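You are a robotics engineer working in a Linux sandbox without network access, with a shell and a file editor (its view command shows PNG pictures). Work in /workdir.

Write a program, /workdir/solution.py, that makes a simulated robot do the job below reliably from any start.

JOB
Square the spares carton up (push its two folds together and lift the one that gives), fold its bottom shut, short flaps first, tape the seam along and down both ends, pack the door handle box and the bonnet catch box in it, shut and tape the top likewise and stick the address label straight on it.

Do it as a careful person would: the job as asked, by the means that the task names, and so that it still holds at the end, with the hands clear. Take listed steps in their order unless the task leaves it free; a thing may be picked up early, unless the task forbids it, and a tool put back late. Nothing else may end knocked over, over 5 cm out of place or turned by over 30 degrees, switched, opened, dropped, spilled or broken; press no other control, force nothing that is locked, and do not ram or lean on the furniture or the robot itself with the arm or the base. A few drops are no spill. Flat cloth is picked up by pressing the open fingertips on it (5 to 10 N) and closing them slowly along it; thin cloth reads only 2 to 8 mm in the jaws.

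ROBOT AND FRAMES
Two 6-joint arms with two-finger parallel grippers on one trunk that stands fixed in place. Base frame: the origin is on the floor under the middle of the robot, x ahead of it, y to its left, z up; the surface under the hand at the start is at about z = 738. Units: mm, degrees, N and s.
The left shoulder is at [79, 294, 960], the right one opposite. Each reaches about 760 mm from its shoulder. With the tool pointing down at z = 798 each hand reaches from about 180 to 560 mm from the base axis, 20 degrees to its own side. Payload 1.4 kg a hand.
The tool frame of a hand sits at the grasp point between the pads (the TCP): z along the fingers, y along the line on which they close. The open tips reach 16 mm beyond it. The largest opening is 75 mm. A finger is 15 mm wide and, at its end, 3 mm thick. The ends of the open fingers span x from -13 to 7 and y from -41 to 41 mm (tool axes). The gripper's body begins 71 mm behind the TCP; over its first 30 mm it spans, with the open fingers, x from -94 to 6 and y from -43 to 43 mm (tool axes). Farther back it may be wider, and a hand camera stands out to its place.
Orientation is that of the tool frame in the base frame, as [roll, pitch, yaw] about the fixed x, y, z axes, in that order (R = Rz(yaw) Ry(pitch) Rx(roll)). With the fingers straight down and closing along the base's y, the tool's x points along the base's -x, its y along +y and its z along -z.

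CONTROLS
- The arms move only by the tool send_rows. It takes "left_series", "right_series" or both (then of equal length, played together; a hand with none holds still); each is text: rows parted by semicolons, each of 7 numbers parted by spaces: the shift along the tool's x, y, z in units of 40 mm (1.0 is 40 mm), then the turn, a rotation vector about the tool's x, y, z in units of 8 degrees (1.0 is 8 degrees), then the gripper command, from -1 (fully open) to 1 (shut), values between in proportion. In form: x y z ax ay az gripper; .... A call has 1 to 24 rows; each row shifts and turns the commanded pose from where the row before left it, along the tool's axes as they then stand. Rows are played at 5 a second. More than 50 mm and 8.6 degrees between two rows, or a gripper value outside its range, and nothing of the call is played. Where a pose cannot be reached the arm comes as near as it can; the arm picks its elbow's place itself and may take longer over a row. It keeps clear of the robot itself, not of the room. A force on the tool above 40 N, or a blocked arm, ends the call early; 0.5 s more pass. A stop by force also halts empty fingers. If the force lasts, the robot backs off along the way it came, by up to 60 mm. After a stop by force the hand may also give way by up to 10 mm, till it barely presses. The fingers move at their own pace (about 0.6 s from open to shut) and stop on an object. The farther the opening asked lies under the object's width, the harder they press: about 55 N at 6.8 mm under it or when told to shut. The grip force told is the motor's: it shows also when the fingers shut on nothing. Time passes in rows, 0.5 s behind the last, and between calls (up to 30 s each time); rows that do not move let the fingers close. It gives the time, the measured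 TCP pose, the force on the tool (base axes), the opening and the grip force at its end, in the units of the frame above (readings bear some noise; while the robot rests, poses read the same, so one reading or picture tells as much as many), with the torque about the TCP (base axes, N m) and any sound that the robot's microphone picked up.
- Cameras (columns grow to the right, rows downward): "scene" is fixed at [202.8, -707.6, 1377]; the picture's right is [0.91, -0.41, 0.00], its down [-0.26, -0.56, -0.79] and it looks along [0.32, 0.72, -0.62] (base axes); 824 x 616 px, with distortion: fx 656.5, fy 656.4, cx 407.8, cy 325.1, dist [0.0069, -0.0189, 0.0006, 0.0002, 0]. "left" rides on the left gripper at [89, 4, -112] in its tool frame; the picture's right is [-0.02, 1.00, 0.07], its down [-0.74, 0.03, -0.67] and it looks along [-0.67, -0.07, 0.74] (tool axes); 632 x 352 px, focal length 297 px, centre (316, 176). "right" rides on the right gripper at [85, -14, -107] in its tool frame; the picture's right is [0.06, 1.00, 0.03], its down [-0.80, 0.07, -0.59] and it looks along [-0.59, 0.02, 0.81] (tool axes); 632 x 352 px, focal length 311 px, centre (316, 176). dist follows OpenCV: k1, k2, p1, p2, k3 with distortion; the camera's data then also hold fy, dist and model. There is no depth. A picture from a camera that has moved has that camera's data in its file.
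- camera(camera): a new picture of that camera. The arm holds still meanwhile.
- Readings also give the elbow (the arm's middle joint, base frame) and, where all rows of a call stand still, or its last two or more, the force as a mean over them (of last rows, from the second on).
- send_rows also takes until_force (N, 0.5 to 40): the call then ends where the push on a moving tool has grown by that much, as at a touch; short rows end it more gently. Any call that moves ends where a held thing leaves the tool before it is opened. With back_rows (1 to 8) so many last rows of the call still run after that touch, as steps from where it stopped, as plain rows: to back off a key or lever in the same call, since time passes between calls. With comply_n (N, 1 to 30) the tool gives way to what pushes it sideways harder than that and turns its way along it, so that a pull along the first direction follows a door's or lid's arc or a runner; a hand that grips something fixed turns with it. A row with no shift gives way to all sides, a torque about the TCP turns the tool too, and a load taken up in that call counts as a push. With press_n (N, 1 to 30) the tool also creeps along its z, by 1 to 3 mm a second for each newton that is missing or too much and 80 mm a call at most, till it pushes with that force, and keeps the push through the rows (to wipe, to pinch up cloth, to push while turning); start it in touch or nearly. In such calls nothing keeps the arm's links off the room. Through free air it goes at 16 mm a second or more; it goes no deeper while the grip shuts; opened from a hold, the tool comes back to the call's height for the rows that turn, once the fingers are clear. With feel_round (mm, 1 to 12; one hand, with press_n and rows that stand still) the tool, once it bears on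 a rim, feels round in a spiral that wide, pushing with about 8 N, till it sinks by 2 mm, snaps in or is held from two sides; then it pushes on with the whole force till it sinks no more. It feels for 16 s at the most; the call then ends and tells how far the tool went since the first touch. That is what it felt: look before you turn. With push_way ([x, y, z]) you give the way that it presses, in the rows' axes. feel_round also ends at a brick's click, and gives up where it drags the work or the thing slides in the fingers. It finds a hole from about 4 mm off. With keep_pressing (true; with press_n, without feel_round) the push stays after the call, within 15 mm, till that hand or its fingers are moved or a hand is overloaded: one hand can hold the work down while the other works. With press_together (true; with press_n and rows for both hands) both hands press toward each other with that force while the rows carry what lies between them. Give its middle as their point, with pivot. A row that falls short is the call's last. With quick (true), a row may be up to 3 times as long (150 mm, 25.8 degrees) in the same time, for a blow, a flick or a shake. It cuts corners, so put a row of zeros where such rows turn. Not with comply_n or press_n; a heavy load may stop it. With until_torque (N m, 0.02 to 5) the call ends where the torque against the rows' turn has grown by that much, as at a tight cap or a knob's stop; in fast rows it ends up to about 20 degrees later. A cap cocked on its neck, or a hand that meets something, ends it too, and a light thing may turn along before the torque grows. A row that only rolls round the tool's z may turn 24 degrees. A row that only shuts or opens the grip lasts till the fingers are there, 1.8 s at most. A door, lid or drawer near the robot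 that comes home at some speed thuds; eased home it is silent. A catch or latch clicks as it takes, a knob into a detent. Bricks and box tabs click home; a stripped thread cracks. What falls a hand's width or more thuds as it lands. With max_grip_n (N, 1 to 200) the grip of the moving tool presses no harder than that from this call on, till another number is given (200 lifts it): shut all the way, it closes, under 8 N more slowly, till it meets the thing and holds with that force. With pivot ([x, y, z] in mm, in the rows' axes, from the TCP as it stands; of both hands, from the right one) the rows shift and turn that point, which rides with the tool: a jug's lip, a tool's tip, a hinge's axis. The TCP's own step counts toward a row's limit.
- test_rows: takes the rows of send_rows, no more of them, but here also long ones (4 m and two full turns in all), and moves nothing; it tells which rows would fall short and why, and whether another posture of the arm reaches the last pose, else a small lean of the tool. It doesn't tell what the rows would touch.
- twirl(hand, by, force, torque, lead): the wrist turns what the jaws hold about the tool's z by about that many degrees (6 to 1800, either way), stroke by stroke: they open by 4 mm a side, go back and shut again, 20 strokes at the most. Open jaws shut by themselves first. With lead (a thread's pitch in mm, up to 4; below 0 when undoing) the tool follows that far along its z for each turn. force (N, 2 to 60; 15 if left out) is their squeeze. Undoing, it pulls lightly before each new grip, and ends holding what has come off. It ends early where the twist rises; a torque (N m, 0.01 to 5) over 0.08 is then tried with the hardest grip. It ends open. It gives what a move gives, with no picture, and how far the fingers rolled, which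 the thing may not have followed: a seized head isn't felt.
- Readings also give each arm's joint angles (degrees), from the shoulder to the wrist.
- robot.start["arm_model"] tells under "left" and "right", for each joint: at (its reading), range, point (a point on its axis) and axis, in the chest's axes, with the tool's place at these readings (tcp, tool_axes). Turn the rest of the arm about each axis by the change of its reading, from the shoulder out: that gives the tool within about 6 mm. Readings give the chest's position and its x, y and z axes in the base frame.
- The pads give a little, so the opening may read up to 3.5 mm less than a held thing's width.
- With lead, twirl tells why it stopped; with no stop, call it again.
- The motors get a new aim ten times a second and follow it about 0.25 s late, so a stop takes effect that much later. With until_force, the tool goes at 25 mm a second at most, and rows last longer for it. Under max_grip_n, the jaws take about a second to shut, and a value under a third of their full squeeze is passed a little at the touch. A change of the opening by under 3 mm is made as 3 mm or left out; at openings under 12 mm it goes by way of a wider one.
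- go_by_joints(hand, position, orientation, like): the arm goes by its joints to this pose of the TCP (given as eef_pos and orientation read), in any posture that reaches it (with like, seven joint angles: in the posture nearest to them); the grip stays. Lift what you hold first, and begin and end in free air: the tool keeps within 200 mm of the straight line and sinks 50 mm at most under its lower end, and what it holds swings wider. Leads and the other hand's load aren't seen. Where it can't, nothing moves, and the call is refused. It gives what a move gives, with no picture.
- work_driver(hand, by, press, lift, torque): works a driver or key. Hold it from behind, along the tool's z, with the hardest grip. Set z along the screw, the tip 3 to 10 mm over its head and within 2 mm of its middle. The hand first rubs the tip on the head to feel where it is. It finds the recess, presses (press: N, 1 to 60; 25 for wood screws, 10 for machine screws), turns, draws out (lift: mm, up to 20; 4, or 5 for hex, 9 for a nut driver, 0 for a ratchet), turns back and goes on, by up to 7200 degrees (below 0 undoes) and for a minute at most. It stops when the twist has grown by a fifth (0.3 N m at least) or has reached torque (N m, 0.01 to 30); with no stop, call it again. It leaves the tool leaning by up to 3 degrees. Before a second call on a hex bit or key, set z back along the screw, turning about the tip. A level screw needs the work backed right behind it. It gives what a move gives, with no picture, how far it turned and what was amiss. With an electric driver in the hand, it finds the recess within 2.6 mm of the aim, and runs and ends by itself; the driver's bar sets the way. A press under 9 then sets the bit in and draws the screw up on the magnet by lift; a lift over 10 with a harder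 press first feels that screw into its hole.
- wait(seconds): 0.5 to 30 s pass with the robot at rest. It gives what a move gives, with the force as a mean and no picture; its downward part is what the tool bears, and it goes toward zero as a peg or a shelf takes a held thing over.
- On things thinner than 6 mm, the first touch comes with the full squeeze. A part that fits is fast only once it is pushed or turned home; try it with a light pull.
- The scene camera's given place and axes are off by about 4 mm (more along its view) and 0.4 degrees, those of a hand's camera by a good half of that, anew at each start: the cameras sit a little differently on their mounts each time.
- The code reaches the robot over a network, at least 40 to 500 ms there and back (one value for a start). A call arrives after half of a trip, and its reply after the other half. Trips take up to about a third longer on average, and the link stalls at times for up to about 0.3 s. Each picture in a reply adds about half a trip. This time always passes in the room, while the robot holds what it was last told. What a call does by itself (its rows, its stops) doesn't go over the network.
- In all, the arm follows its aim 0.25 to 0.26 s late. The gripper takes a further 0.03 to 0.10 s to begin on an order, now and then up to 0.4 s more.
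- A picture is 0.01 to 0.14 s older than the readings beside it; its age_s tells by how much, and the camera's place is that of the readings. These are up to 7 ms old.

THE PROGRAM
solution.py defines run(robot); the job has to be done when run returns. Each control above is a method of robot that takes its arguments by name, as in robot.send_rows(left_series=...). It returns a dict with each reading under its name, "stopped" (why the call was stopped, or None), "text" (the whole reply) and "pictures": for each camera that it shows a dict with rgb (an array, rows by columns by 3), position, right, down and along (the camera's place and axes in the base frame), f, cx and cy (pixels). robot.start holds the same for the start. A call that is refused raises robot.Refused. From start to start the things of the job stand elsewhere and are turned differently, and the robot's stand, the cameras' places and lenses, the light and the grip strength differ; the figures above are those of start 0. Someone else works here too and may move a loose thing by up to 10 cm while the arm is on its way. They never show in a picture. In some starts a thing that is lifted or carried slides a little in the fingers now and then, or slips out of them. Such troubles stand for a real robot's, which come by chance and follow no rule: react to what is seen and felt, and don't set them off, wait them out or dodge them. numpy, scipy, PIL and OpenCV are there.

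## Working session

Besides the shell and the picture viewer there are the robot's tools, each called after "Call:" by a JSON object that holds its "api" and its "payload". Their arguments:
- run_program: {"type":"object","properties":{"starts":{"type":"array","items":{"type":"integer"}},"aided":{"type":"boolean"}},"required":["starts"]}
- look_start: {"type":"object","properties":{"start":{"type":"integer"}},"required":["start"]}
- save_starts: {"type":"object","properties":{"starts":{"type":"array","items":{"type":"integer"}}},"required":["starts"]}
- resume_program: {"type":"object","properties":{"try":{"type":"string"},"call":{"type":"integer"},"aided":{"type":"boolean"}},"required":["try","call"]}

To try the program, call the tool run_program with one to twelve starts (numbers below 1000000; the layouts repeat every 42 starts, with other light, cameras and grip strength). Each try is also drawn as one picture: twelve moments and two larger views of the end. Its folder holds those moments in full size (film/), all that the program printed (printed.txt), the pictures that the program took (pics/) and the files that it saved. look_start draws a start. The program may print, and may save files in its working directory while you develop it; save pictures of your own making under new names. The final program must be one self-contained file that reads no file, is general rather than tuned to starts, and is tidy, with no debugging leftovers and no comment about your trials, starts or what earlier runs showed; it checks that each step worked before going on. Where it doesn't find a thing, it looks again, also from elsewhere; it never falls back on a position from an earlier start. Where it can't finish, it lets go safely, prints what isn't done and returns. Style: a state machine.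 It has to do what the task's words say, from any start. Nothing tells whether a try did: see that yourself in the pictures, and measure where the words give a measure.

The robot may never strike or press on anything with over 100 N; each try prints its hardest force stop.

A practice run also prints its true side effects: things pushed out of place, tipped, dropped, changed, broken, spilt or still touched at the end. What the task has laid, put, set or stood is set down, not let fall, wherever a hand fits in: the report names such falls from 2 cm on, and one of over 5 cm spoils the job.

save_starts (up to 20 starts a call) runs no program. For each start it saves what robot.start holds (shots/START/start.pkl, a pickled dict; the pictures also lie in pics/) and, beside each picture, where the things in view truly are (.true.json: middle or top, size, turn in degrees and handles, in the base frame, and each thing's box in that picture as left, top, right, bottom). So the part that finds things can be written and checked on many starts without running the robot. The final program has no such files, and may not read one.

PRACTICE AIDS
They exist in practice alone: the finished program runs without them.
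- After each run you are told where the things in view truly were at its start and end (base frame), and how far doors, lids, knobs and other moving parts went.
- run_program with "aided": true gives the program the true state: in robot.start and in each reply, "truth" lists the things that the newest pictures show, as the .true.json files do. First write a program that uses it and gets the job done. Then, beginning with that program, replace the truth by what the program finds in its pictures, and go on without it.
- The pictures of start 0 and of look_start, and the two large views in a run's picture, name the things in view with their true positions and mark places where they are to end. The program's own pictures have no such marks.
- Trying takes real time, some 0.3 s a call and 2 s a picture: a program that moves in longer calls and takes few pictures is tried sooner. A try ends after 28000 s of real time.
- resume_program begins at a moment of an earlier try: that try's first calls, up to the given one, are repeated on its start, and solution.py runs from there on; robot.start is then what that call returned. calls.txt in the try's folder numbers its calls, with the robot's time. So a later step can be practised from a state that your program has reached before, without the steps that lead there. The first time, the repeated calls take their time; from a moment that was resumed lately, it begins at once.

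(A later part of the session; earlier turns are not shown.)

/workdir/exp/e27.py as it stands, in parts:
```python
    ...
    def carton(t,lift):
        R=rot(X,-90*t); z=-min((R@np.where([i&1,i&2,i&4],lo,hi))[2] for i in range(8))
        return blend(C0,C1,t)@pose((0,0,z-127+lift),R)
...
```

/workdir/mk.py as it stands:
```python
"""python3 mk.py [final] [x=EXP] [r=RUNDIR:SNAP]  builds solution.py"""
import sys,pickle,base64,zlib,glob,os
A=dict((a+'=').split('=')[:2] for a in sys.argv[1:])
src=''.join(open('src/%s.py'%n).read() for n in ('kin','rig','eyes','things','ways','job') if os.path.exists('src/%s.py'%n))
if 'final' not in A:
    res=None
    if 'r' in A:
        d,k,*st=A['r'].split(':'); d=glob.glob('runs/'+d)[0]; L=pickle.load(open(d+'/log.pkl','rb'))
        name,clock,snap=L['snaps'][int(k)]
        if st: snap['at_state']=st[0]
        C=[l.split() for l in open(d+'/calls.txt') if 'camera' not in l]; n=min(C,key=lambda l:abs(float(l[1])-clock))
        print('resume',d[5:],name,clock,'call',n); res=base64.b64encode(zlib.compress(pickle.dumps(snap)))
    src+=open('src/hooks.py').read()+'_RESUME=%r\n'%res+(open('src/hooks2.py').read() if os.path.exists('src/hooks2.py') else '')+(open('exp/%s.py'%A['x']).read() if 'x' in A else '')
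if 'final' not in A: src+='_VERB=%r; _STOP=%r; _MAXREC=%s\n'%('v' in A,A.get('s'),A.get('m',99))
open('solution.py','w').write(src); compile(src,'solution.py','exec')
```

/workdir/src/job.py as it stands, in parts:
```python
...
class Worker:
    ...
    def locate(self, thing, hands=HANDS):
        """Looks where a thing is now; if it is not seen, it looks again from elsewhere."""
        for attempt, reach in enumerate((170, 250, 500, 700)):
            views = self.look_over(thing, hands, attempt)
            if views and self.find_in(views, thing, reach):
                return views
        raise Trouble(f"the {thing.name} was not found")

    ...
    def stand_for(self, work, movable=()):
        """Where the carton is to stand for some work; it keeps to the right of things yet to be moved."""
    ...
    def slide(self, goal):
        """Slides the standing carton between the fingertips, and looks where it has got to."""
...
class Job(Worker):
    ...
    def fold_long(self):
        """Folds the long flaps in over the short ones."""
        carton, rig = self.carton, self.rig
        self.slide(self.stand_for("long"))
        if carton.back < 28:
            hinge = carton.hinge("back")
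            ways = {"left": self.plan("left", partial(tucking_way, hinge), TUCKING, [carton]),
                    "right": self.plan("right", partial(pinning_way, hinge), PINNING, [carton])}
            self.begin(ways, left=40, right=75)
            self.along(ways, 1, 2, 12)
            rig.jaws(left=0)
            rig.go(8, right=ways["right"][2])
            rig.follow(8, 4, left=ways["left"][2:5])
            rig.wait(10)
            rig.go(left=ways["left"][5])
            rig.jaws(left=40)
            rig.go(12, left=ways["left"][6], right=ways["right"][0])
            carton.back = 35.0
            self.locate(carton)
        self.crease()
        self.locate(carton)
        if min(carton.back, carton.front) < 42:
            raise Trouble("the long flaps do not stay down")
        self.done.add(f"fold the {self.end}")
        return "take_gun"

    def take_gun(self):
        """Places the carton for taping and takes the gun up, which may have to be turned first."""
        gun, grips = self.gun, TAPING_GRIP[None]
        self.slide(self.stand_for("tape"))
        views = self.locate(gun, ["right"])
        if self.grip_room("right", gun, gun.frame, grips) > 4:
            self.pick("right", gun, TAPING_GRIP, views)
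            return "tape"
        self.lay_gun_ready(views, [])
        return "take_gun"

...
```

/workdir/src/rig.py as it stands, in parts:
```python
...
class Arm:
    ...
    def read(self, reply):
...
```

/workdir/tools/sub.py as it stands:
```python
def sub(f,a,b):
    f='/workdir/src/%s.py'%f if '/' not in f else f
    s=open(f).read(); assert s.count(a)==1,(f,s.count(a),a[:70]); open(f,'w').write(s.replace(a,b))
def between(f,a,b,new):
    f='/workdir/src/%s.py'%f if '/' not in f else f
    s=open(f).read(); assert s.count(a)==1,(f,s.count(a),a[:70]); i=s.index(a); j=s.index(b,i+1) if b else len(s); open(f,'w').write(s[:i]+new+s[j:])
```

```bash
cd /workdir && cat > /tmp/e.py <<'EOF'
exec(open('/workdir/tools/sub.py').read())
sub('job','''        self.slide(self.stand_for("tape"))
        views = self.locate(gun''','''        self.slide(self.stand_for("tape"))
        if min(self.carton.back, self.carton.front) < 33:
            return "fold_long"
        views = self.locate(gun''')
sub('job','''        self.slide(self.stand_for("long"))
        if carton.back < 28:''','''        self.slide(self.stand_for("long"))
        if max(carton.back, carton.front) < 28 and min(carton.left, carton.right) < 58:
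            return "fold_short"
        if carton.back < 28:''')
EOF
python3 /tmp/e.py && python3 mk.py m=3 && cp -r src /tmp/src_072 && cat /tmp/m1.txt /tmp/m2.txt | cut -c1-200 | grep -v " ok "; ps aux | grep mock | head -5 | cut -c1-200
```

```text
agent    14219  0.0  0.0   4320  2644 ?        S    23:28   0:00 grep mock
```

Call:
{"api": "run_program", "payload": {"starts": [33,22,24,6,15,10,1,21], "aided": true}}

```text
start 33: the program ran to its end; ended at 457 s after 274 calls; force stops 0; side effects: none; picture: runs/072_start33/film.png
truly, at the start (base frame, mm): spares carton middle [436.0, -344.0, 741.0], turned -112.0 degrees; door handle box middle [466.0, -35.0, 756.0], turned 105.0 degrees; spares carton inside top [394.0, -327.0, 817.0], turned -112.0 degrees; bonnet catch box middle [356.0, -81.0, 757.0], turned -127.0 degrees; address label middle [592.0, -21.0, 814.0], turned -120.0 degrees; spares carton front bottom flap middle [353.0, -311.0, 741.0], turned to 0.0 degrees (shut 90.0, open 0.0); spares carton back bottom flap middle [298.0, -450.0, 750.0], turned to 0.0 degrees (shut 90.0, open 0.0); spares carton left bottom flap middle [368.0, -284.0, 747.0], turned to 0.0 degrees (shut 90.0, open 0.0); spares carton back wall middle [380.0, -483.0, 750.0], turned to 178.0 degrees (shut 90.0, open 0.0); spares carton left wall middle [447.0, -316.0, 747.0], turned to 2.0 degrees (shut 90.0, open 0.0); spares carton left top flap middle [526.0, -347.0, 747.0], turned to 0.0 degrees (shut 90.0, open 0.0); spares carton front top flap middle [518.0, -377.0, 741.0], turned to 0.0 degrees (shut 90.0, open 0.0); spares carton back top flap middle [463.0, -516.0, 750.0], turned to 0.0 degrees (shut 90.0, open 0.0); leaflet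 middle [728.0, -367.0, 872.0], turned -104.0 degrees; blue tape gun middle [507.0, -679.0, 768.0], turned -11.0 degrees
truly, at the end (base frame, mm): spares carton middle [421.0, -281.0, 741.0], turned -96.0 degrees; door handle box middle [498.0, 85.0, 756.0], turned 81.0 degrees; spares carton inside top [377.0, -276.0, 817.0], turned -96.0 degrees; bonnet catch box middle [358.0, 70.0, 757.0], turned -119.0 degrees; address label middle [592.0, -21.0, 814.0], turned -120.0 degrees; blue tape gun middle [507.0, -679.0, 768.0], turned -11.0 degrees; spares carton left bottom flap middle [340.0, -242.0, 747.0], turned to 0.0 degrees (shut 90.0, open 0.0); spares carton front bottom flap middle [333.0, -272.0, 741.0], turned to 0.0 degrees (shut 90.0, open 0.0); spares carton left wall middle [424.0, -251.0, 747.0], turned to 2.0 degrees (shut 90.0, open 0.0); spares carton back bottom flap middle [318.0, -421.0, 750.0], turned to 0.0 degrees (shut 90.0, open 0.0); spares carton left top flap middle [509.0, -259.0, 747.0], turned to 0.0 degrees (shut 90.0, open 0.0); spares carton back wall middle [406.0, -430.0, 750.0], turned to 178.0 degrees (shut 90.0, open 0.0); spares carton front top flap middle [510.0, -289.0, 741.0], turned to 0.0 degrees (shut 90.0, open 0.0); spares carton right bottom flap middle [319.0, -451.0, 743.0], turned to -0.0 degrees (shut 90.0, open 0.0); spares carton right wall middle [403.0, -460.0, 743.0], turned to 2.0 degrees (shut 90.0, open 0.0); spares carton back top flap middle [495.0, -439.0, 750.0], turned to 0.0 degrees (shut 90.0, open 0.0)
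truly, parts that move: spares carton front bottom flap turns from 90 (shut) to 0 (open) degrees: 0 at the start, 0 to 0 on the way, 0 at the end; spares carton back bottom flap turns from 90 (shut) to 0 (open) degrees: 0 at the start, 0 to 0 on the way, 0 at the end; spares carton left bottom flap turns from 90 (shut) to 0 (open) degrees: 0 at the start, 0 to 0 on the way, 0 at the end; spares carton back wall turns from 90 (shut) to 0 (open) degrees: 178 at the start, 178 to 178 on the way, 178 at the end; spares carton left wall turns from 90 (shut) to 0 (open) degrees: 2 at the start, 2 to 2 on the way, 2 at the end; spares carton left top flap turns from 90 (shut) to 0 (open) degrees: 0 at the start, 0 to 0 on the way, 0 at the end; spares carton front top flap turns from 90 (shut) to 0 (open) degrees: 0 at the start, 0 to 0 on the way, 0 at the end; spares carton back top flap turns from 90 (shut) to 0 (open) degrees: 0 at the start, 0 to 0 on the way, 0 at the end

start 22: the program ran to its end; ended at 2219 s after 998 calls; force stops 0; side effects: door handle box was let fall 2 cm into its place; picture: runs/072_start22/film.png
truly, at the start (base frame, mm): spares carton middle [455.0, -87.0, 749.0], turned -133.0 degrees; door handle box middle [623.0, 43.0, 767.0], turned -91.0 degrees; spares carton inside top [422.0, -57.0, 826.0], turned -133.0 degrees; bonnet catch box middle [582.0, 195.0, 768.0], turned 133.0 degrees; address label middle [711.0, -58.0, 823.0], turned -138.0 degrees; spares carton back bottom flap middle [288.0, -136.0, 759.0], turned to 0.0 degrees (shut 90.0, open 0.0); spares carton back wall middle [353.0, -197.0, 759.0], turned to 178.0 degrees (shut 90.0, open 0.0); spares carton front bottom flap middle [390.0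, -26.0, 749.0], turned to 0.0 degrees (shut 90.0, open 0.0); spares carton back top flap middle [418.0, -257.0, 759.0], turned to 0.0 degrees (shut 90.0, open 0.0); spares carton left bottom flap middle [413.0, -7.0, 756.0], turned to 0.0 degrees (shut 90.0, open 0.0); spares carton left wall middle [475.0, -65.0, 756.0], turned to 2.0 degrees (shut 90.0, open 0.0); spares carton front top flap middle [520.0, -147.0, 749.0], turned to 0.0 degrees (shut 90.0, open 0.0); spares carton left top flap middle [538.0, -123.0, 756.0], turned to 0.0 degrees (shut 90.0, open 0.0); blue tape gun middle [208.0, -503.0, 777.0], turned 48.0 degrees
truly, at the end (base frame, mm): spares carton middle [475.0, -54.0, 800.0], turned -45.0 degrees; address label middle [438.0, -96.0, 853.0], turned -136.0 degrees; spares carton left top flap middle [375.0, -60.0, 847.0], turned to 90.0 degrees (shut 90.0, open 0.0); spares carton front top flap middle [448.0, -81.0, 851.0], turned to 90.3 degrees (shut 90.0, open 0.0); spares carton back top flap middle [397.0, -139.0, 851.0], turned to 90.2 degrees (shut 90.0, open 0.0); blue tape gun middle [238.0, -624.0, 777.0], turned 25.0 degrees; spares carton left wall middle [347.0, -34.0, 800.0], turned to 88.1 degrees (shut 90.0, open 0.0); spares carton right top flap middle [470.0, -159.0, 847.0], turned to 90.0 degrees (shut 90.0, open 0.0); spares carton back wall middle [369.0, -165.0, 800.0], turned to 91.9 degrees (shut 90.0, open 0.0); spares carton right wall middle [497.0, -186.0, 800.0], turned to 88.1 degrees (shut 90.0, open 0.0); medium grille slat middle [-31.0, -734.0, 767.0], turned -129.0 degrees; shortest grille slat middle [-52.0, -760.0, 768.0], turned -129.0 degrees; longest grille slat middle [-74.0, -786.0, 768.0],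 turned -129.0 degrees; leaflet middle [595.0, -483.0, 880.0], turned -135.0 degrees; slat holder middle [-74.0, -786.0, 756.0], turned -129.0 degrees; short grille slat middle [-95.0, -812.0, 768.0], turned -129.0 degrees
truly, parts that move: spares carton back bottom flap turns from 90 (shut) to 0 (open) degrees: 0 at the start, -15.1 to 90.3 on the way, 90 at the end; spares carton back wall turns from 90 (shut) to 0 (open) degrees: 178 at the start, 45 to 178 on the way, 91.9 at the end; spares carton front bottom flap turns from 90 (shut) to 0 (open) degrees: 0 at the start, -13.2 to 90.3 on the way, 90 at the end; spares carton back top flap turns from 90 (shut) to 0 (open) degrees: 0 at the start, -4.8 to 90.3 on the way, 90.2 at the end; spares carton left bottom flap turns from 90 (shut) to 0 (open) degrees: 0 at the start, -9.8 to 148.5 on the way, 89.7 at the end; spares carton left wall turns from 90 (shut) to 0 (open) degrees: 2 at the start, 2 to 135 on the way, 88.1 at the end; spares carton front top flap turns from 90 (shut) to 0 (open) degrees: 0 at the start, -0.7 to 90.3 on the way, 90.3 at the end; spares carton left top flap turns from 90 (shut) to 0 (open) degrees: 0 at the start, -16.1 to 134.5 on the way, 90 at the end

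start 24: the program did not end by itself; ended at 209 s after 145 calls; force stops 0; side effects: none; picture: runs/072_start24/film.png
truly, at the start (base frame, mm): door handle box middle [381.0, 267.0, 754.0], turned 107.0 degrees; spares carton inside top [418.0, -65.0, 815.0], turned -151.0 degrees; bonnet catch box middle [560.0, 260.0, 755.0], turned -30.0 degrees; address label middle [518.0, 147.0, 812.0], turned -94.0 degrees; spares carton back bottom flap middle [265.0, -98.0, 748.0], turned to 0.0 degrees (shut 90.0, open 0.0); spares carton back wall middle [308.0, -176.0, 748.0], turned to 178.0 degrees (shut 90.0, open 0.0); spares carton front bottom flap middle [397.0, -26.0, 739.0], turned to 0.0 degrees (shut 90.0, open 0.0); spares carton left bottom flap middle [425.0, -15.0, 745.0], turned to 0.0 degrees (shut 90.0, open 0.0); spares carton left wall middle [466.0, -90.0, 745.0], turned to 2.0 degrees (shut 90.0, open 0.0); spares carton back top flap middle [351.0, -254.0, 748.0], turned to 0.0 degrees (shut 90.0, open 0.0); spares carton right top flap middle [323.0, -265.0, 741.0], turned to -0.0 degrees (shut 90.0, open 0.0); spares carton front top flap middle [482.0, -182.0, 739.0], turned to 0.0 degrees (shut 90.0, open 0.0); spares carton left top flap middle [507.0, -164.0, 745.0], turned to 0.0 degrees (shut 90.0, open 0.0); label feeder middle [544.0, 145.0, 774.0], turned -94.0 degrees; blue tape gun middle [428.0, -488.0, 766.0], turned 39.0 degrees
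truly, at the end (base frame, mm): door handle box middle [381.0, 267.0, 754.0], turned 107.0 degrees; spares carton inside top [418.0, -65.0, 815.0], turned -151.0 degrees; address label middle [518.0, 147.0, 812.0], turned -94.0 degrees; spares carton back wall middle [308.0, -176.0, 748.0], turned to 178.0 degrees (shut 90.0, open 0.0); spares carton back bottom flap middle [265.0, -98.0, 748.0], turned to 0.0 degrees (shut 90.0, open 0.0); spares carton right top flap middle [323.0, -265.0, 741.0], turned to -0.0 degrees (shut 90.0, open 0.0); spares carton back top flap middle [351.0, -254.0, 748.0], turned to 0.0 degrees (shut 90.0, open 0.0); spares carton front bottom flap middle [397.0, -26.0, 739.0], turned to 0.0 degrees (shut 90.0, open 0.0); spares carton left bottom flap middle [425.0, -15.0, 745.0], turned to 0.0 degrees (shut 90.0, open 0.0); spares carton left wall middle [466.0, -90.0, 745.0], turned to 2.0 degrees (shut 90.0, open 0.0); spares carton front top flap middle [482.0, -182.0, 739.0], turned to 0.0 degrees (shut 90.0, open 0.0); spares carton left top flap middle [507.0, -164.0, 745.0], turned to 0.0 degrees (shut 90.0, open 0.0); label feeder middle [544.0, 145.0, 774.0], turned -94.0 degrees
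truly, parts that move: spares carton back bottom flap turns from 90 (shut) to 0 (open) degrees: 0 at the start, 0 to 0 on the way, 0 at the end; spares carton back wall turns from 90 (shut) to 0 (open) degrees: 178 at the start, 178 to 178 on the way, 178 at the end; spares carton front bottom flap turns from 90 (shut) to 0 (open) degrees: 0 at the start, 0 to 0 on the way, 0 at the end; spares carton left bottom flap turns from 90 (shut) to 0 (open) degrees: 0 at the start, 0 to 0 on the way, 0 at the end; spares carton left wall turns from 90 (shut) to 0 (open) degrees: 2 at the start, 2 to 2 on the way, 2 at the end; spares carton back top flap turns from 90 (shut) to 0 (open) degrees: 0 at the start, 0 to 0 on the way, 0 at the end; spares carton right top flap turns from 90 (shut) to 0 (open) degrees: -0 at the start, -0 to -0 on the way, -0 at the end; spares carton front top flap turns from 90 (shut) to 0 (open) degrees: 0 at the start, 0 to 0 on the way, 0 at the end

start 6: the program ran to its end; ended at 723 s after 397 calls; force stops 0; side effects: none; picture: runs/072_start6/film.png
truly, at the start (base frame, mm): door handle box middle [485.0, 40.0, 755.0], turned 103.0 degrees; spares carton inside top [461.0, -149.0, 815.0], turned -117.0 degrees; bonnet catch box middle [436.0, 181.0, 756.0], turned -165.0 degrees; address label middle [593.0, 119.0, 812.0], turned -71.0 degrees; spares carton back bottom flap middle [353.0, -262.0, 747.0], turned to 0.0 degrees (shut 90.0, open 0.0); spares carton front bottom flap middle [421.0, -128.0, 738.0], turned to 0.0 degrees (shut 90.0, open 0.0); spares carton left bottom flap middle [438.0, -103.0, 745.0], turned to 0.0 degrees (shut 90.0, open 0.0); spares carton right bottom flap middle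 [342.0, -290.0, 741.0], turned to -0.0 degrees (shut 90.0, open 0.0); spares carton back wall middle [432.0, -302.0, 747.0], turned to 178.0 degrees (shut 90.0, open 0.0); spares carton left wall middle [514.0, -142.0, 745.0], turned to 2.0 degrees (shut 90.0, open 0.0); spares carton right wall middle [418.0, -329.0, 741.0], turned to 2.0 degrees (shut 90.0, open 0.0); spares carton back top flap middle [511.0, -343.0, 747.0], turned to 0.0 degrees (shut 90.0, open 0.0); spares carton front top flap middle [579.0, -210.0, 738.0], turned to 0.0 degrees (shut 90.0, open 0.0); spares carton left top flap middle [590.0, -181.0, 745.0], turned to 0.0 degrees (shut 90.0, open 0.0); spares carton right top flap middle [493.0, -368.0, 741.0], turned to -0.0 degrees (shut 90.0, open 0.0); label feeder middle [618.0, 127.0, 774.0], turned -71.0 degrees
truly, at the end (base frame, mm): spares carton middle [359.0, -152.0, 863.0], turned -41.0 degrees; door handle box middle [332.0, 100.0, 755.0], turned 100.0 degrees; spares carton inside top [409.0, -94.0, 908.0], turned -41.0 degrees; bonnet catch box middle [436.0, 181.0, 756.0], turned -165.0 degrees; address label middle [593.0, 119.0, 812.0], turned -71.0 degrees; spares carton left bottom flap middle [359.0, -52.0, 910.0], turned to 89.7 degrees (shut 90.0, open 0.0); spares carton back bottom flap middle [445.0, -64.0, 937.0], turned to 52.9 degrees (shut 90.0, open 0.0); spares carton front bottom flap middle [379.0, -129.0, 937.0], turned to 53.1 degrees (shut 90.0, open 0.0); blue tape gun middle [544.0, -550.0, 765.0], turned 75.0 degrees; spares carton left wall middle [332.0, -26.0, 863.0], turned to 87.4 degrees (shut 90.0, open 0.0); spares carton right bottom flap middle [464.0, -141.0, 911.0], turned to 88.8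 degrees (shut 90.0, open 0.0); spares carton back wall middle [465.0, -41.0, 863.0], turned to 92.6 degrees (shut 90.0, open 0.0); spares carton right wall middle [492.0, -167.0, 863.0], turned to 87.4 degrees (shut 90.0, open 0.0); spares carton left top flap middle [332.0, -26.0, 778.0], turned to -0.0 degrees (shut 90.0, open 0.0); spares carton front top flap middle [359.0, -152.0, 774.0], turned to -0.3 degrees (shut 90.0, open 0.0); spares carton right top flap middle [492.0, -167.0, 778.0], turned to 0.0 degrees (shut 90.0, open 0.0)
truly, parts that move: spares carton back bottom flap turns from 90 (shut) to 0 (open) degrees: 0 at the start, -17 to 90.3 on the way, 52.9 at the end; spares carton front bottom flap turns from 90 (shut) to 0 (open) degrees: 0 at the start, -13.9 to 90.3 on the way, 53.1 at the end; spares carton left bottom flap turns from 90 (shut) to 0 (open) degrees: 0 at the start, -11 to 148.8 on the way, 89.7 at the end; spares carton right bottom flap turns from 90 (shut) to 0 (open) degrees: -0 at the start, -3.2 to 144.8 on the way, 88.8 at the end; spares carton back wall turns from 90 (shut) to 0 (open) degrees: 178 at the start, 45 to 178 on the way, 92.6 at the end; spares carton left wall turns from 90 (shut) to 0 (open) degrees: 2 at the start, 2 to 135 on the way, 87.4 at the end; spares carton right wall turns from 90 (shut) to 0 (open) degrees: 2 at the start, 2 to 135 on the way, 87.4 at the end; spares carton back top flap turns from 90 (shut) to 0 (open) degrees: 0 at the start, -0.7 to 2.9 on the way, 1.5 at the end

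start 15: the program ran to its end; ended at 1844 s after 935 calls; force stops 0; side effects: none; picture: runs/072_start15/film.png
truly, at the start (base frame, mm): spares carton middle [352.0, -223.0, 740.0], turned -49.0 degrees; door handle box middle [286.0, 11.0, 756.0], turned 59.0 degrees; spares carton inside top [318.0, -252.0, 817.0], turned -49.0 degrees; bonnet catch box middle [400.0, 125.0, 757.0], turned -49.0 degrees; address label middle [547.0, 11.0, 814.0], turned -60.0 degrees; spares carton left bottom flap middle [268.0, -256.0, 747.0], turned to 0.0 degrees (shut 90.0, open 0.0); spares carton front bottom flap middle [285.0, -281.0, 740.0], turned to 0.0 degrees (shut 90.0, open 0.0); spares carton left wall middle [332.0, -200.0, 747.0], turned to 2.0 degrees (shut 90.0, open 0.0); spares carton back bottom flap middle [383.0, -394.0, 749.0], turned to 0.0 degrees (shut 90.0, open 0.0); spares carton left top flap middle [396.0, -144.0, 747.0], turned to 0.0 degrees (shut 90.0, open 0.0); spares carton back wall middle [450.0, -336.0, 749.0], turned to 178.0 degrees (shut 90.0, open 0.0); spares carton right bottom flap middle [406.0, -414.0, 743.0], turned to -0.0 degrees (shut 90.0, open 0.0); spares carton front top flap middle [419.0, -164.0, 740.0], turned to 0.0 degrees (shut 90.0, open 0.0); spares carton back top flap middle [517.0, -277.0, 749.0], turned to 0.0 degrees (shut 90.0, open 0.0); label feeder middle [570.0, 24.0, 776.0], turned -60.0 degrees; blue tape gun middle [474.0, -550.0, 768.0], turned 40.0 degrees
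truly, at the end (base frame, mm): spares carton middle [511.0, -188.0, 791.0], turned -58.0 degrees; address label middle [473.0, -211.0, 844.0], turned -152.0 degrees; spares carton back top flap middle [416.0, -253.0, 842.0], turned to 90.2 degrees (shut 90.0, open 0.0); spares carton back wall middle [383.0, -273.0, 791.0], turned to 91.8 degrees (shut 90.0, open 0.0); spares carton left top flap middle [412.0, -171.0, 838.0], turned to 90.0 degrees (shut 90.0, open 0.0); spares carton right top flap middle [483.0, -289.0, 838.0], turned to 90.0 degrees (shut 90.0, open 0.0); spares carton front top flap middle [479.0, -208.0, 841.0], turned to 90.3 degrees (shut 90.0, open 0.0); spares carton left wall middle [391.0, -140.0, 791.0], turned to 88.2 degrees (shut 90.0, open 0.0); spares carton right wall middle [504.0, -321.0, 791.0], turned to 88.2 degrees (shut 90.0, open 0.0)
truly, parts that move: spares carton left bottom flap turns from 90 (shut) to 0 (open) degrees: 0 at the start, -13 to 148.6 on the way, 89.7 at the end; spares carton front bottom flap turns from 90 (shut) to 0 (open) degrees: 0 at the start, -12.5 to 90.3 on the way, 90 at the end; spares carton left wall turns from 90 (shut) to 0 (open) degrees: 2 at the start, 2 to 135 on the way, 88.2 at the end; spares carton back bottom flap turns from 90 (shut) to 0 (open) degrees: 0 at the start, -19.4 to 90.3 on the way, 90 at the end; spares carton left top flap turns from 90 (shut) to 0 (open) degrees: 0 at the start, -15.3 to 148.9 on the way, 90 at the end; spares carton back wall turns from 90 (shut) to 0 (open) degrees: 178 at the start, 45 to 178 on the way, 91.8 at the end; spares carton right bottom flap turns from 90 (shut) to 0 (open) degrees: -0 at the start, -3.2 to 144.7 on the way, 89.7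 at the end; spares carton front top flap turns from 90 (shut) to 0 (open) degrees: 0 at the start, -0.3 to 90.3 on the way, 90.3 at the end

start 10: the program ran to its end; ended at 590 s after 350 calls; force stops 0; side effects: none; picture: runs/072_start10/film.png
truly, at the start (base frame, mm): door handle box middle [561.0, 186.0, 766.0], turned 98.0 degrees; spares carton inside top [402.0, -194.0, 825.0], turned 111.0 degrees; bonnet catch box middle [414.0, 97.0, 767.0], turned -43.0 degrees; address label middle [650.0, -15.0, 822.0], turned -113.0 degrees; spares carton right bottom flap middle [377.0, -11.0, 751.0], turned to -0.0 degrees (shut 90.0, open 0.0); spares carton left top flap middle [292.0, -268.0, 755.0], turned to 0.0 degrees (shut 90.0, open 0.0); spares carton right wall middle [297.0, -41.0, 751.0], turned to 2.0 degrees (shut 90.0, open 0.0); spares carton back bottom flap middle [391.0, -38.0, 758.0], turned to 0.0 degrees (shut 90.0, open 0.0); spares carton left wall middle [371.0, -238.0, 755.0], turned to 2.0 degrees (shut 90.0, open 0.0); spares carton front top flap middle [278.0, -241.0, 749.0], turned to 0.0 degrees (shut 90.0, open 0.0); spares carton back wall middle [308.0, -70.0, 758.0], turned to 178.0 degrees (shut 90.0, open 0.0); spares carton left bottom flap middle [451.0, -208.0, 755.0], turned to 0.0 degrees (shut 90.0, open 0.0); spares carton front bottom flap middle [444.0, -179.0, 749.0], turned to 0.0 degrees (shut 90.0, open 0.0); spares carton back top flap middle [225.0, -101.0, 758.0], turned to 0.0 degrees (shut 90.0, open 0.0); leaflet middle [522.0, -457.0, 879.0], turned -153.0 degrees; blue tape gun middle [124.0, -514.0, 776.0], turned -16.0 degrees
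truly, at the end (base frame, mm): door handle box middle [561.0, 186.0, 766.0], turned 98.0 degrees; spares carton inside top [402.0, -194.0, 825.0], turned 111.0 degrees; bonnet catch box middle [414.0, 97.0, 767.0], turned -43.0 degrees; address label middle [650.0, -15.0, 822.0], turned -113.0 degrees; spares carton right bottom flap middle [377.0, -11.0, 751.0], turned to -0.0 degrees (shut 90.0, open 0.0); spares carton back bottom flap middle [391.0, -38.0, 758.0], turned to 0.0 degrees (shut 90.0, open 0.0); spares carton right wall middle [297.0, -41.0, 751.0], turned to 2.0 degrees (shut 90.0, open 0.0); spares carton back wall middle [308.0, -70.0, 758.0], turned to 178.0 degrees (shut 90.0, open 0.0); spares carton back top flap middle [225.0, -101.0, 758.0], turned to 0.0 degrees (shut 90.0, open 0.0); spares carton front bottom flap middle [444.0, -179.0, 749.0], turned to 0.0 degrees (shut 90.0, open 0.0); label feeder middle [674.0, -25.0, 784.0], turned -113.0 degrees; spares carton left bottom flap middle [451.0, -208.0, 755.0], turned to 0.0 degrees (shut 90.0, open 0.0); spares carton left top flap middle [292.0, -268.0, 755.0], turned to 0.0 degrees (shut 90.0, open 0.0); spares carton left wall middle [371.0, -238.0, 755.0], turned to 2.0 degrees (shut 90.0, open 0.0); spares carton front top flap middle [278.0, -241.0, 749.0], turned to 0.0 degrees (shut 90.0, open 0.0); blue tape gun middle [124.0, -514.0, 776.0], turned -16.0 degrees
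truly, parts that move: spares carton right bottom flap turns from 90 (shut) to 0 (open) degrees: -0 at the start, -0 to -0 on the way, -0 at the end; spares carton left top flap turns from 90 (shut) to 0 (open) degrees: 0 at the start, 0 to 0 on the way, 0 at the end; spares carton right wall turns from 90 (shut) to 0 (open) degrees: 2 at the start, 2 to 2 on the way, 2 at the end; spares carton back bottom flap turns from 90 (shut) to 0 (open) degrees: 0 at the start, 0 to 0 on the way, 0 at the end; spares carton left wall turns from 90 (shut) to 0 (open) degrees: 2 at the start, 2 to 2 on the way, 2 at the end; spares carton front top flap turns from 90 (shut) to 0 (open) degrees: 0 at the start, 0 to 0 on the way, 0 at the end; spares carton back wall turns from 90 (shut) to 0 (open) degrees: 178 at the start, 178 to 178 on the way, 178 at the end; spares carton left bottom flap turns from 90 (shut) to 0 (open) degrees: 0 at the start, 0 to 0 on the way, 0 at the end

start 1: the program ran to its end; ended at 942 s after 489 calls; force stops 0; side effects: none; picture: runs/072_start1/film.png
truly, at the start (base frame, mm): spares carton middle [415.0, -253.0, 740.0], turned -87.0 degrees; door handle box middle [530.0, -107.0, 757.0], turned -27.0 degrees; spares carton inside top [370.0, -255.0, 817.0], turned -87.0 degrees; bonnet catch box middle [306.0, -69.0, 758.0], turned 122.0 degrees; address label middle [583.0, 36.0, 813.0], turned -76.0 degrees; spares carton left bottom flap middle [328.0, -227.0, 746.0], turned to 0.0 degrees (shut 90.0, open 0.0); spares carton front bottom flap middle [326.0, -258.0, 740.0], turned to 0.0 degrees (shut 90.0, open 0.0); spares carton left wall middle [413.0, -223.0, 746.0], turned to 2.0 degrees (shut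 90.0, open 0.0); spares carton back bottom flap middle [335.0, -407.0, 749.0], turned to 0.0 degrees (shut 90.0, open 0.0); spares carton back wall middle [423.0, -402.0, 749.0], turned to 178.0 degrees (shut 90.0, open 0.0); spares carton left top flap middle [498.0, -218.0, 746.0], turned to 0.0 degrees (shut 90.0, open 0.0); spares carton front top flap middle [503.0, -248.0, 740.0], turned to 0.0 degrees (shut 90.0, open 0.0); spares carton back top flap middle [512.0, -397.0, 749.0], turned to 0.0 degrees (shut 90.0, open 0.0)
truly, at the end (base frame, mm): door handle box middle [435.0, 77.0, 757.0], turned -19.0 degrees; spares carton inside top [423.0, -99.0, 909.0], turned -43.0 degrees; bonnet catch box middle [313.0, 56.0, 758.0], turned 120.0 degrees; address label middle [583.0, 36.0, 813.0], turned -76.0 degrees; spares carton left bottom flap middle [373.0, -56.0, 911.0], turned to 90.3 degrees (shut 90.0, open 0.0); spares carton front bottom flap middle [391.0, -133.0, 938.0], turned to 53.0 degrees (shut 90.0, open 0.0); spares carton back bottom flap middle [459.0, -69.0, 938.0], turned to 52.9 degrees (shut 90.0, open 0.0); spares carton left wall middle [346.0, -29.0, 865.0], turned to 87.4 degrees (shut 90.0, open 0.0); blue tape gun middle [473.0, -679.0, 767.0], turned 25.0 degrees; spares carton right bottom flap middle [477.0, -147.0, 912.0], turned to 88.8 degrees (shut 90.0, open 0.0); spares carton back wall middle [479.0, -47.0, 865.0], turned to 92.6 degrees (shut 90.0, open 0.0); spares carton left top flap middle [346.0, -29.0, 780.0], turned to -0.0 degrees (shut 90.0, open 0.0); spares carton front top flap middle [371.0, -155.0, 776.0], turned to 0.3 degrees (shut 90.0, open 0.0); spares carton back top flap middle [479.0, -47.0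, 776.0], turned to 1.3 degrees (shut 90.0, open 0.0); spares carton right top flap middle [504.0, -174.0, 780.0], turned to 0.0 degrees (shut 90.0, open 0.0); label feeder middle [608.0, 42.0, 776.0], turned -76.0 degrees
truly, parts that move: spares carton left bottom flap turns from 90 (shut) to 0 (open) degrees: 0 at the start, -13.4 to 149.6 on the way, 90.3 at the end; spares carton front bottom flap turns from 90 (shut) to 0 (open) degrees: 0 at the start, -14.9 to 90.3 on the way, 53 at the end; spares carton left wall turns from 90 (shut) to 0 (open) degrees: 2 at the start, 2 to 135 on the way, 87.4 at the end; spares carton back bottom flap turns from 90 (shut) to 0 (open) degrees: 0 at the start, -17.5 to 90.3 on the way, 52.9 at the end; spares carton back wall turns from 90 (shut) to 0 (open) degrees: 178 at the start, 45 to 178 on the way, 92.6 at the end; spares carton left top flap turns from 90 (shut) to 0 (open) degrees: 0 at the start, 0 to 0.5 on the way, -0 at the end; spares carton front top flap turns from 90 (shut) to 0 (open) degrees: 0 at the start, -1.7 to 1.8 on the way, 0.3 at the end; spares carton back top flap turns from 90 (shut) to 0 (open) degrees: 0 at the start, -1.8 to 5.8 on the way, 1.3 at the end

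start 21: the program did not end by itself; ended at 173 s after 144 calls; force stops 0; side effects: none; picture: runs/072_start21/film.png
truly, at the start (base frame, mm): spares carton middle [451.0, -211.0, 733.0], turned -114.0 degrees; door handle box middle [485.0, -17.0, 751.0], turned -180.0 degrees; spares carton inside top [410.0, -193.0, 810.0], turned -114.0 degrees; bonnet catch box middle [384.0, 107.0, 752.0], turned -93.0 degrees; address label middle [511.0, 122.0, 807.0], turned -108.0 degrees; spares carton front bottom flap middle [370.0, -174.0, 733.0], turned to 0.0 degrees (shut 90.0, open 0.0); spares carton left bottom flap middle [386.0, -149.0, 740.0], turned to 0.0 degrees (shut 90.0, open 0.0); spares carton back bottom flap middle [309.0, -311.0, 742.0], turned to 0.0 degrees (shut 90.0, open 0.0); spares carton left wall middle [464.0, -183.0, 740.0], turned to 2.0 degrees (shut 90.0, open 0.0); spares carton back wall middle [390.0, -348.0, 742.0], turned to 178.0 degrees (shut 90.0, open 0.0); spares carton right bottom flap middle [300.0, -340.0, 736.0], turned to -0.0 degrees (shut 90.0, open 0.0); spares carton right wall middle [377.0, -375.0, 736.0], turned to 2.0 degrees (shut 90.0, open 0.0); label feeder middle [536.0, 114.0, 769.0], turned -108.0 degrees; spares carton left top flap middle [541.0, -218.0, 740.0], turned to 0.0 degrees (shut 90.0, open 0.0); spares carton front top flap middle [532.0, -247.0, 733.0], turned to 0.0 degrees (shut 90.0, open 0.0); spares carton back top flap middle [471.0, -384.0, 742.0], turned to 0.0 degrees (shut 90.0, open 0.0)
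truly, at the end (base frame, mm): spares carton middle [451.0, -211.0, 733.0], turned -114.0 degrees; door handle box middle [485.0, -17.0, 751.0], turned -180.0 degrees; spares carton inside top [410.0, -193.0, 810.0], turned -114.0 degrees; bonnet catch box middle [384.0, 107.0, 752.0], turned -93.0 degrees; address label middle [511.0, 122.0, 807.0], turned -108.0 degrees; spares carton back bottom flap middle [309.0, -311.0, 742.0], turned to 0.0 degrees (shut 90.0, open 0.0); spares carton right bottom flap middle [300.0, -340.0, 736.0], turned to -0.0 degrees (shut 90.0, open 0.0); spares carton front bottom flap middle [370.0, -174.0, 733.0], turned to 0.0 degrees (shut 90.0, open 0.0); spares carton left bottom flap middle [386.0, -149.0, 740.0], turned to 0.0 degrees (shut 90.0, open 0.0); spares carton back wall middle [390.0, -348.0, 742.0], turned to 178.0 degrees (shut 90.0, open 0.0); spares carton right wall middle [377.0, -375.0, 736.0], turned to 2.0 degrees (shut 90.0, open 0.0); spares carton left wall middle [464.0, -183.0, 740.0], turned to 2.0 degrees (shut 90.0, open 0.0); label feeder middle [536.0, 114.0, 769.0], turned -108.0 degrees; spares carton back top flap middle [471.0, -384.0, 742.0], turned to 0.0 degrees (shut 90.0, open 0.0); spares carton right top flap middle [455.0, -410.0, 736.0], turned to -0.0 degrees (shut 90.0, open 0.0); spares carton front top flap middle [532.0, -247.0, 733.0], turned to 0.0 degrees (shut 90.0, open 0.0)
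truly, parts that move: spares carton front bottom flap turns from 90 (shut) to 0 (open) degrees: 0 at the start, 0 to 0 on the way, 0 at the end; spares carton left bottom flap turns from 90 (shut) to 0 (open) degrees: 0 at the start, 0 to 0 on the way, 0 at the end; spares carton back bottom flap turns from 90 (shut) to 0 (open) degrees: 0 at the start, 0 to 0 on the way, 0 at the end; spares carton left wall turns from 90 (shut) to 0 (open) degrees: 2 at the start, 2 to 2 on the way, 2 at the end; spares carton back wall turns from 90 (shut) to 0 (open) degrees: 178 at the start, 178 to 178 on the way, 178 at the end; spares carton right bottom flap turns from 90 (shut) to 0 (open) degrees: -0 at the start, -0 to -0 on the way, -0 at the end; spares carton right wall turns from 90 (shut) to 0 (open) degrees: 2 at the start, 2 to 2 on the way, 2 at the end; spares carton left top flap turns from 90 (shut) to 0 (open) degrees: 0 at the start, 0 to 0 on the way, 0 at the end
```

```bash
cd /workdir; N=30 python3 s.py 072 | cut -c1-260
```

```text
== 072_start1 17:recover t942 snaps
  [10:take_gun t818] take_gun: there is no room to turn the tape gun
  [12:take_gun t857] take_gun: there is no room to turn the tape gun
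  [14:take_gun t893] take_gun: there is no room to turn the tape gun
  [16:take_gun t930] take_gun: there is no room to turn the tape gun
  Not done: tape the bottom; pack the door handle box; pack the bonnet catch box; fold the top; tape the top; stick the label on straight; put the tape 
== 072_start10 9:recover t590 snaps
  [2:lay_out t204] lay_out: the bonnet catch box could not be moved
  [4:lay_out t307] lay_out: the bonnet catch box could not be moved
  [6:lay_out t407] lay_out: the bonnet catch box could not be moved
  [8:lay_out t506] lay_out: the bonnet catch box could not be moved
  Not done: square the carton; fold the bottom; tape the bottom; pack the door handle box; pack the bonnet catch box; fold the top; tape the top; stick 
== 072_start15 30:clear t1831 snaps 865 1587
  tape #97 [17. 19. 16. 17. 20.] top min 23 nan 0 [19. 18. 17. 17. 17.]
  tape #145 [17. 17. 20. 21. 18.] top min 21 nan 0 [20. 20. 19. 19. 18.]
  label #153 at [-3. 31.] yaw -2.9 like 0.93
  The carton is packed, taped and labelled.
== 072_start21 1:survey t5 snaps

== 072_start22 39:recover t2219 snaps 895 1959 1960
  [5:stand_up t422] see carton #64 (366 -75 -83) err [ -2 -10 1] -0.1 skew 89/88 rblf 3/0 -6/-3 0/0 6/0 0.91
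  [8:take_gun t732] see tape g #80 (234 -621 29) err [9 2 0] 5.1 0.61
  [8:take_gun t732] see tape g #81 (234 -621 26) err [10 2 0] 1.9 0.56
  [8:take_gun t732] see tape g #81 (234 -621 26) err [10 2 0] 2.1 0.57
  [9:tape t795] sight #84 slid 15 swung 1.6 support 662
  [10:check_tape t942] see carton #87 (411 -103 -43) err [ 0 -7 1] 0.2 skew 88/88 rblf 102/90 87/90 114/90 75/90 0.92
  tape #88 [21. 23. 23. 21. 23.] top min 36 nan 0 [16. 16. 15. 14. 14.]
  [16:check_pack t1207] see carton #106 (419 -222 -51) err [11 2 3] -0.1 skew 95/92 rblf 0/0 12/1 -3/0 3/1 0.67
  [16:check_pack t1207] see door h #106 (461 -198 133) err [11 3 11] 1.5 0.45
  [19:pack t1282] pack: the bonnet catch box is no longer where it was
  [27:take_gun t1794] see tape g #145 (240 -613 21) err [7 4 0] -4.4 0.65
  [28:tape t1861] sight #149 slid 13 swung 2.5 support 603
  tape #153 [35. 32. 27. 28. 30.] top min 41 nan 0 [13. 11. 15. 19. 21.]
  [30:make_way t2028] see addres #154 (730 -46 -136) err [11 12 0] 1.4 0.68
  [31:peel t2035] see addres #155 (733 -43 -135) err [14 15 0] 1.8 0.81
  label #158 at [ 2. 23.] yaw 0.2 like 0.92
  [34:clear t2134] clear: there is no room to turn the tape gun
  [36:clear t2175] clear: there is no room to turn the tape gun
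  [38:clear t2212] see tape g #167 (249 -609 31) err [10 2 0] 4.7 0.71
  [38:clear t2212] clear: there is no room to turn the tape gun
  Not done: put the tape gun back
== 072_start24 1:survey t9 snaps

== 072_start33 10:recover t457 snaps
  [3:lay_out t338] lay_out: there is no room to turn the tape gun
  [5:lay_out t374] lay_out: there is no room to turn the tape gun
  [7:lay_out t408] lay_out: there is no room to turn the tape gun
  [9:lay_out t441] lay_out: there is no room to turn the tape gun
  Not done: square the carton; fold the bottom; tape the bottom; pack the door handle box; pack the bonnet catch box; fold the top; tape the top; stick 
== 072_start6 15:recover t723 snaps
  [8:take_gun t617] take_gun: there is no room to turn the tape gun
  [10:take_gun t650] take_gun: there is no room to turn the tape gun
  [12:take_gun t682] take_gun: there is no room to turn the tape gun
  [14:take_gun t715] take_gun: there is no room to turn the tape gun
  Not done: tape the bottom; pack the door handle box; pack the bonnet catch box; fold the top; tape the top; stick the label on straight; put the tape 
```

```bash
cd /workdir && for s in 21 24; do echo == $s; tail -n 8 runs/072_start$s/printed.txt | cut -c1-300; tail -n 5 runs/072_start$s/out.txt | cut -c1-300; tail -n 2 runs/072_start$s/calls.txt | cut -c1-200; ls runs/072_start$s; done; cat /tmp/m1.txt /tmp/m2.txt | cut -c1-200 | grep -v " ok "; cat src/hooks.py
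```

```text
== 21
0 come_home t0 cpu0
1 survey t5 cpu0
143 167.9 s camera
144 172.9 s send_rows
calls.txt
film
film.png
out.txt
pics
printed.txt
solution.py
== 24
0 come_home t0 cpu0
1 survey t9 cpu0
144 204.0 s camera
145 209.2 s send_rows
calls.txt
film
film.png
out.txt
pics
printed.txt
solution.py
48 FAIL take_gun 7 Trouble('there is no room to turn the tape gun') take_gun:637 lay_gun_ready:358 shift_gun:351


# ======== dev hooks
import pickle, builtins, base64, zlib, time as _time, traceback as _tb
np.set_printoptions(precision=1, suppress=True, linewidth=170)
_LOG=open('out.txt','w'); _CALLS=[]; _VIEWS=[]; _SNAPS=[]
def print(*a): builtins.print(*a,file=_LOG,flush=True)
def _freeze(o):
    if isinstance(o,_Rec): return {'__c':'robot'}
    if isinstance(o,dict): return {k:_freeze(v) for k,v in o.items()}
    if type(o) in (list,tuple): return type(o)(_freeze(v) for v in o)
    if type(o).__name__ in globals() and hasattr(o,'__dict__') and not callable(o):
        return {'__c':type(o).__name__,'__id':id(o),**{k:_freeze(v) for k,v in vars(o).items() if not (isinstance(o,View) and k not in('camera','lens','given','place','joints','widths','held','number'))}}
    return o
def _thaw(o,robot,seen):
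    if isinstance(o,dict) and '__c' in o:
        if o['__c']=='robot': return robot
        if o['__id'] not in seen:
            seen[o['__id']]=x=object.__new__(globals()[o['__c']]); vars(x).update({k:_thaw(v,robot,seen) for k,v in o.items() if k[:2]!='__'})
        return seen[o['__id']]
    if isinstance(o,dict): return {k:_thaw(v,robot,seen) for k,v in o.items()}
    if type(o) in (list,tuple): return type(o)(_thaw(v,robot,seen) for v in o)
    return o
class _Rec:
    def __init__(s,robot): s.robot=robot; s.start=s.last=robot.start; s.Refused=robot.Refused; s.pics=0; s.truth={}
    def __getattr__(s,name):
        def call(**kw):
            r=getattr(s.robot,name)(**kw); s.pics+=name=='camera'
            if 'clock' in r: s.last=r
            s.truth.update({t['name']:dict(t,clock=s.last['clock']) for t in r.get('truth') or []})
            _CALLS.append((name,kw,{k:v for k,v in r.items() if k!='pictures'}))
            if name=='send_rows':
                for l in r['text'].split('\n'):
                    if l and not l.startswith(('left_','right_','chest','clock','left j','right j','stops so','hardest','stopped')): print('  !',r['clock'],l[:170])
            return r
        return call
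_vinit=View.__init__
def _vi(self,camera,picture,arms):
    _vinit(self,camera,picture,arms); self.number=_R.pics; _VIEWS.append(_freeze(self))
View.__init__=_vi
def run(robot):
    global _R,_J
    _R=_Rec(robot); _J=None
    try:
        if _RESUME:
            _J=_thaw(pickle.loads(zlib.decompress(base64.b64decode(_RESUME))),_R,{})
            _J.visits=Counter()
        else: _J=Job(_R)
        _main(_J)
    except Exception as e: print('CRASH',repr(e)[:200],' '.join('%s:%d'%(f.name,f.lineno) for f in _tb.extract_tb(e.__traceback__)[3:]))
    finally: pickle.dump(dict(calls=_CALLS,views=_VIEWS,snaps=_SNAPS,end=_freeze(_J)),open('log.pkl','wb'))
def _main(job): job.run()
```

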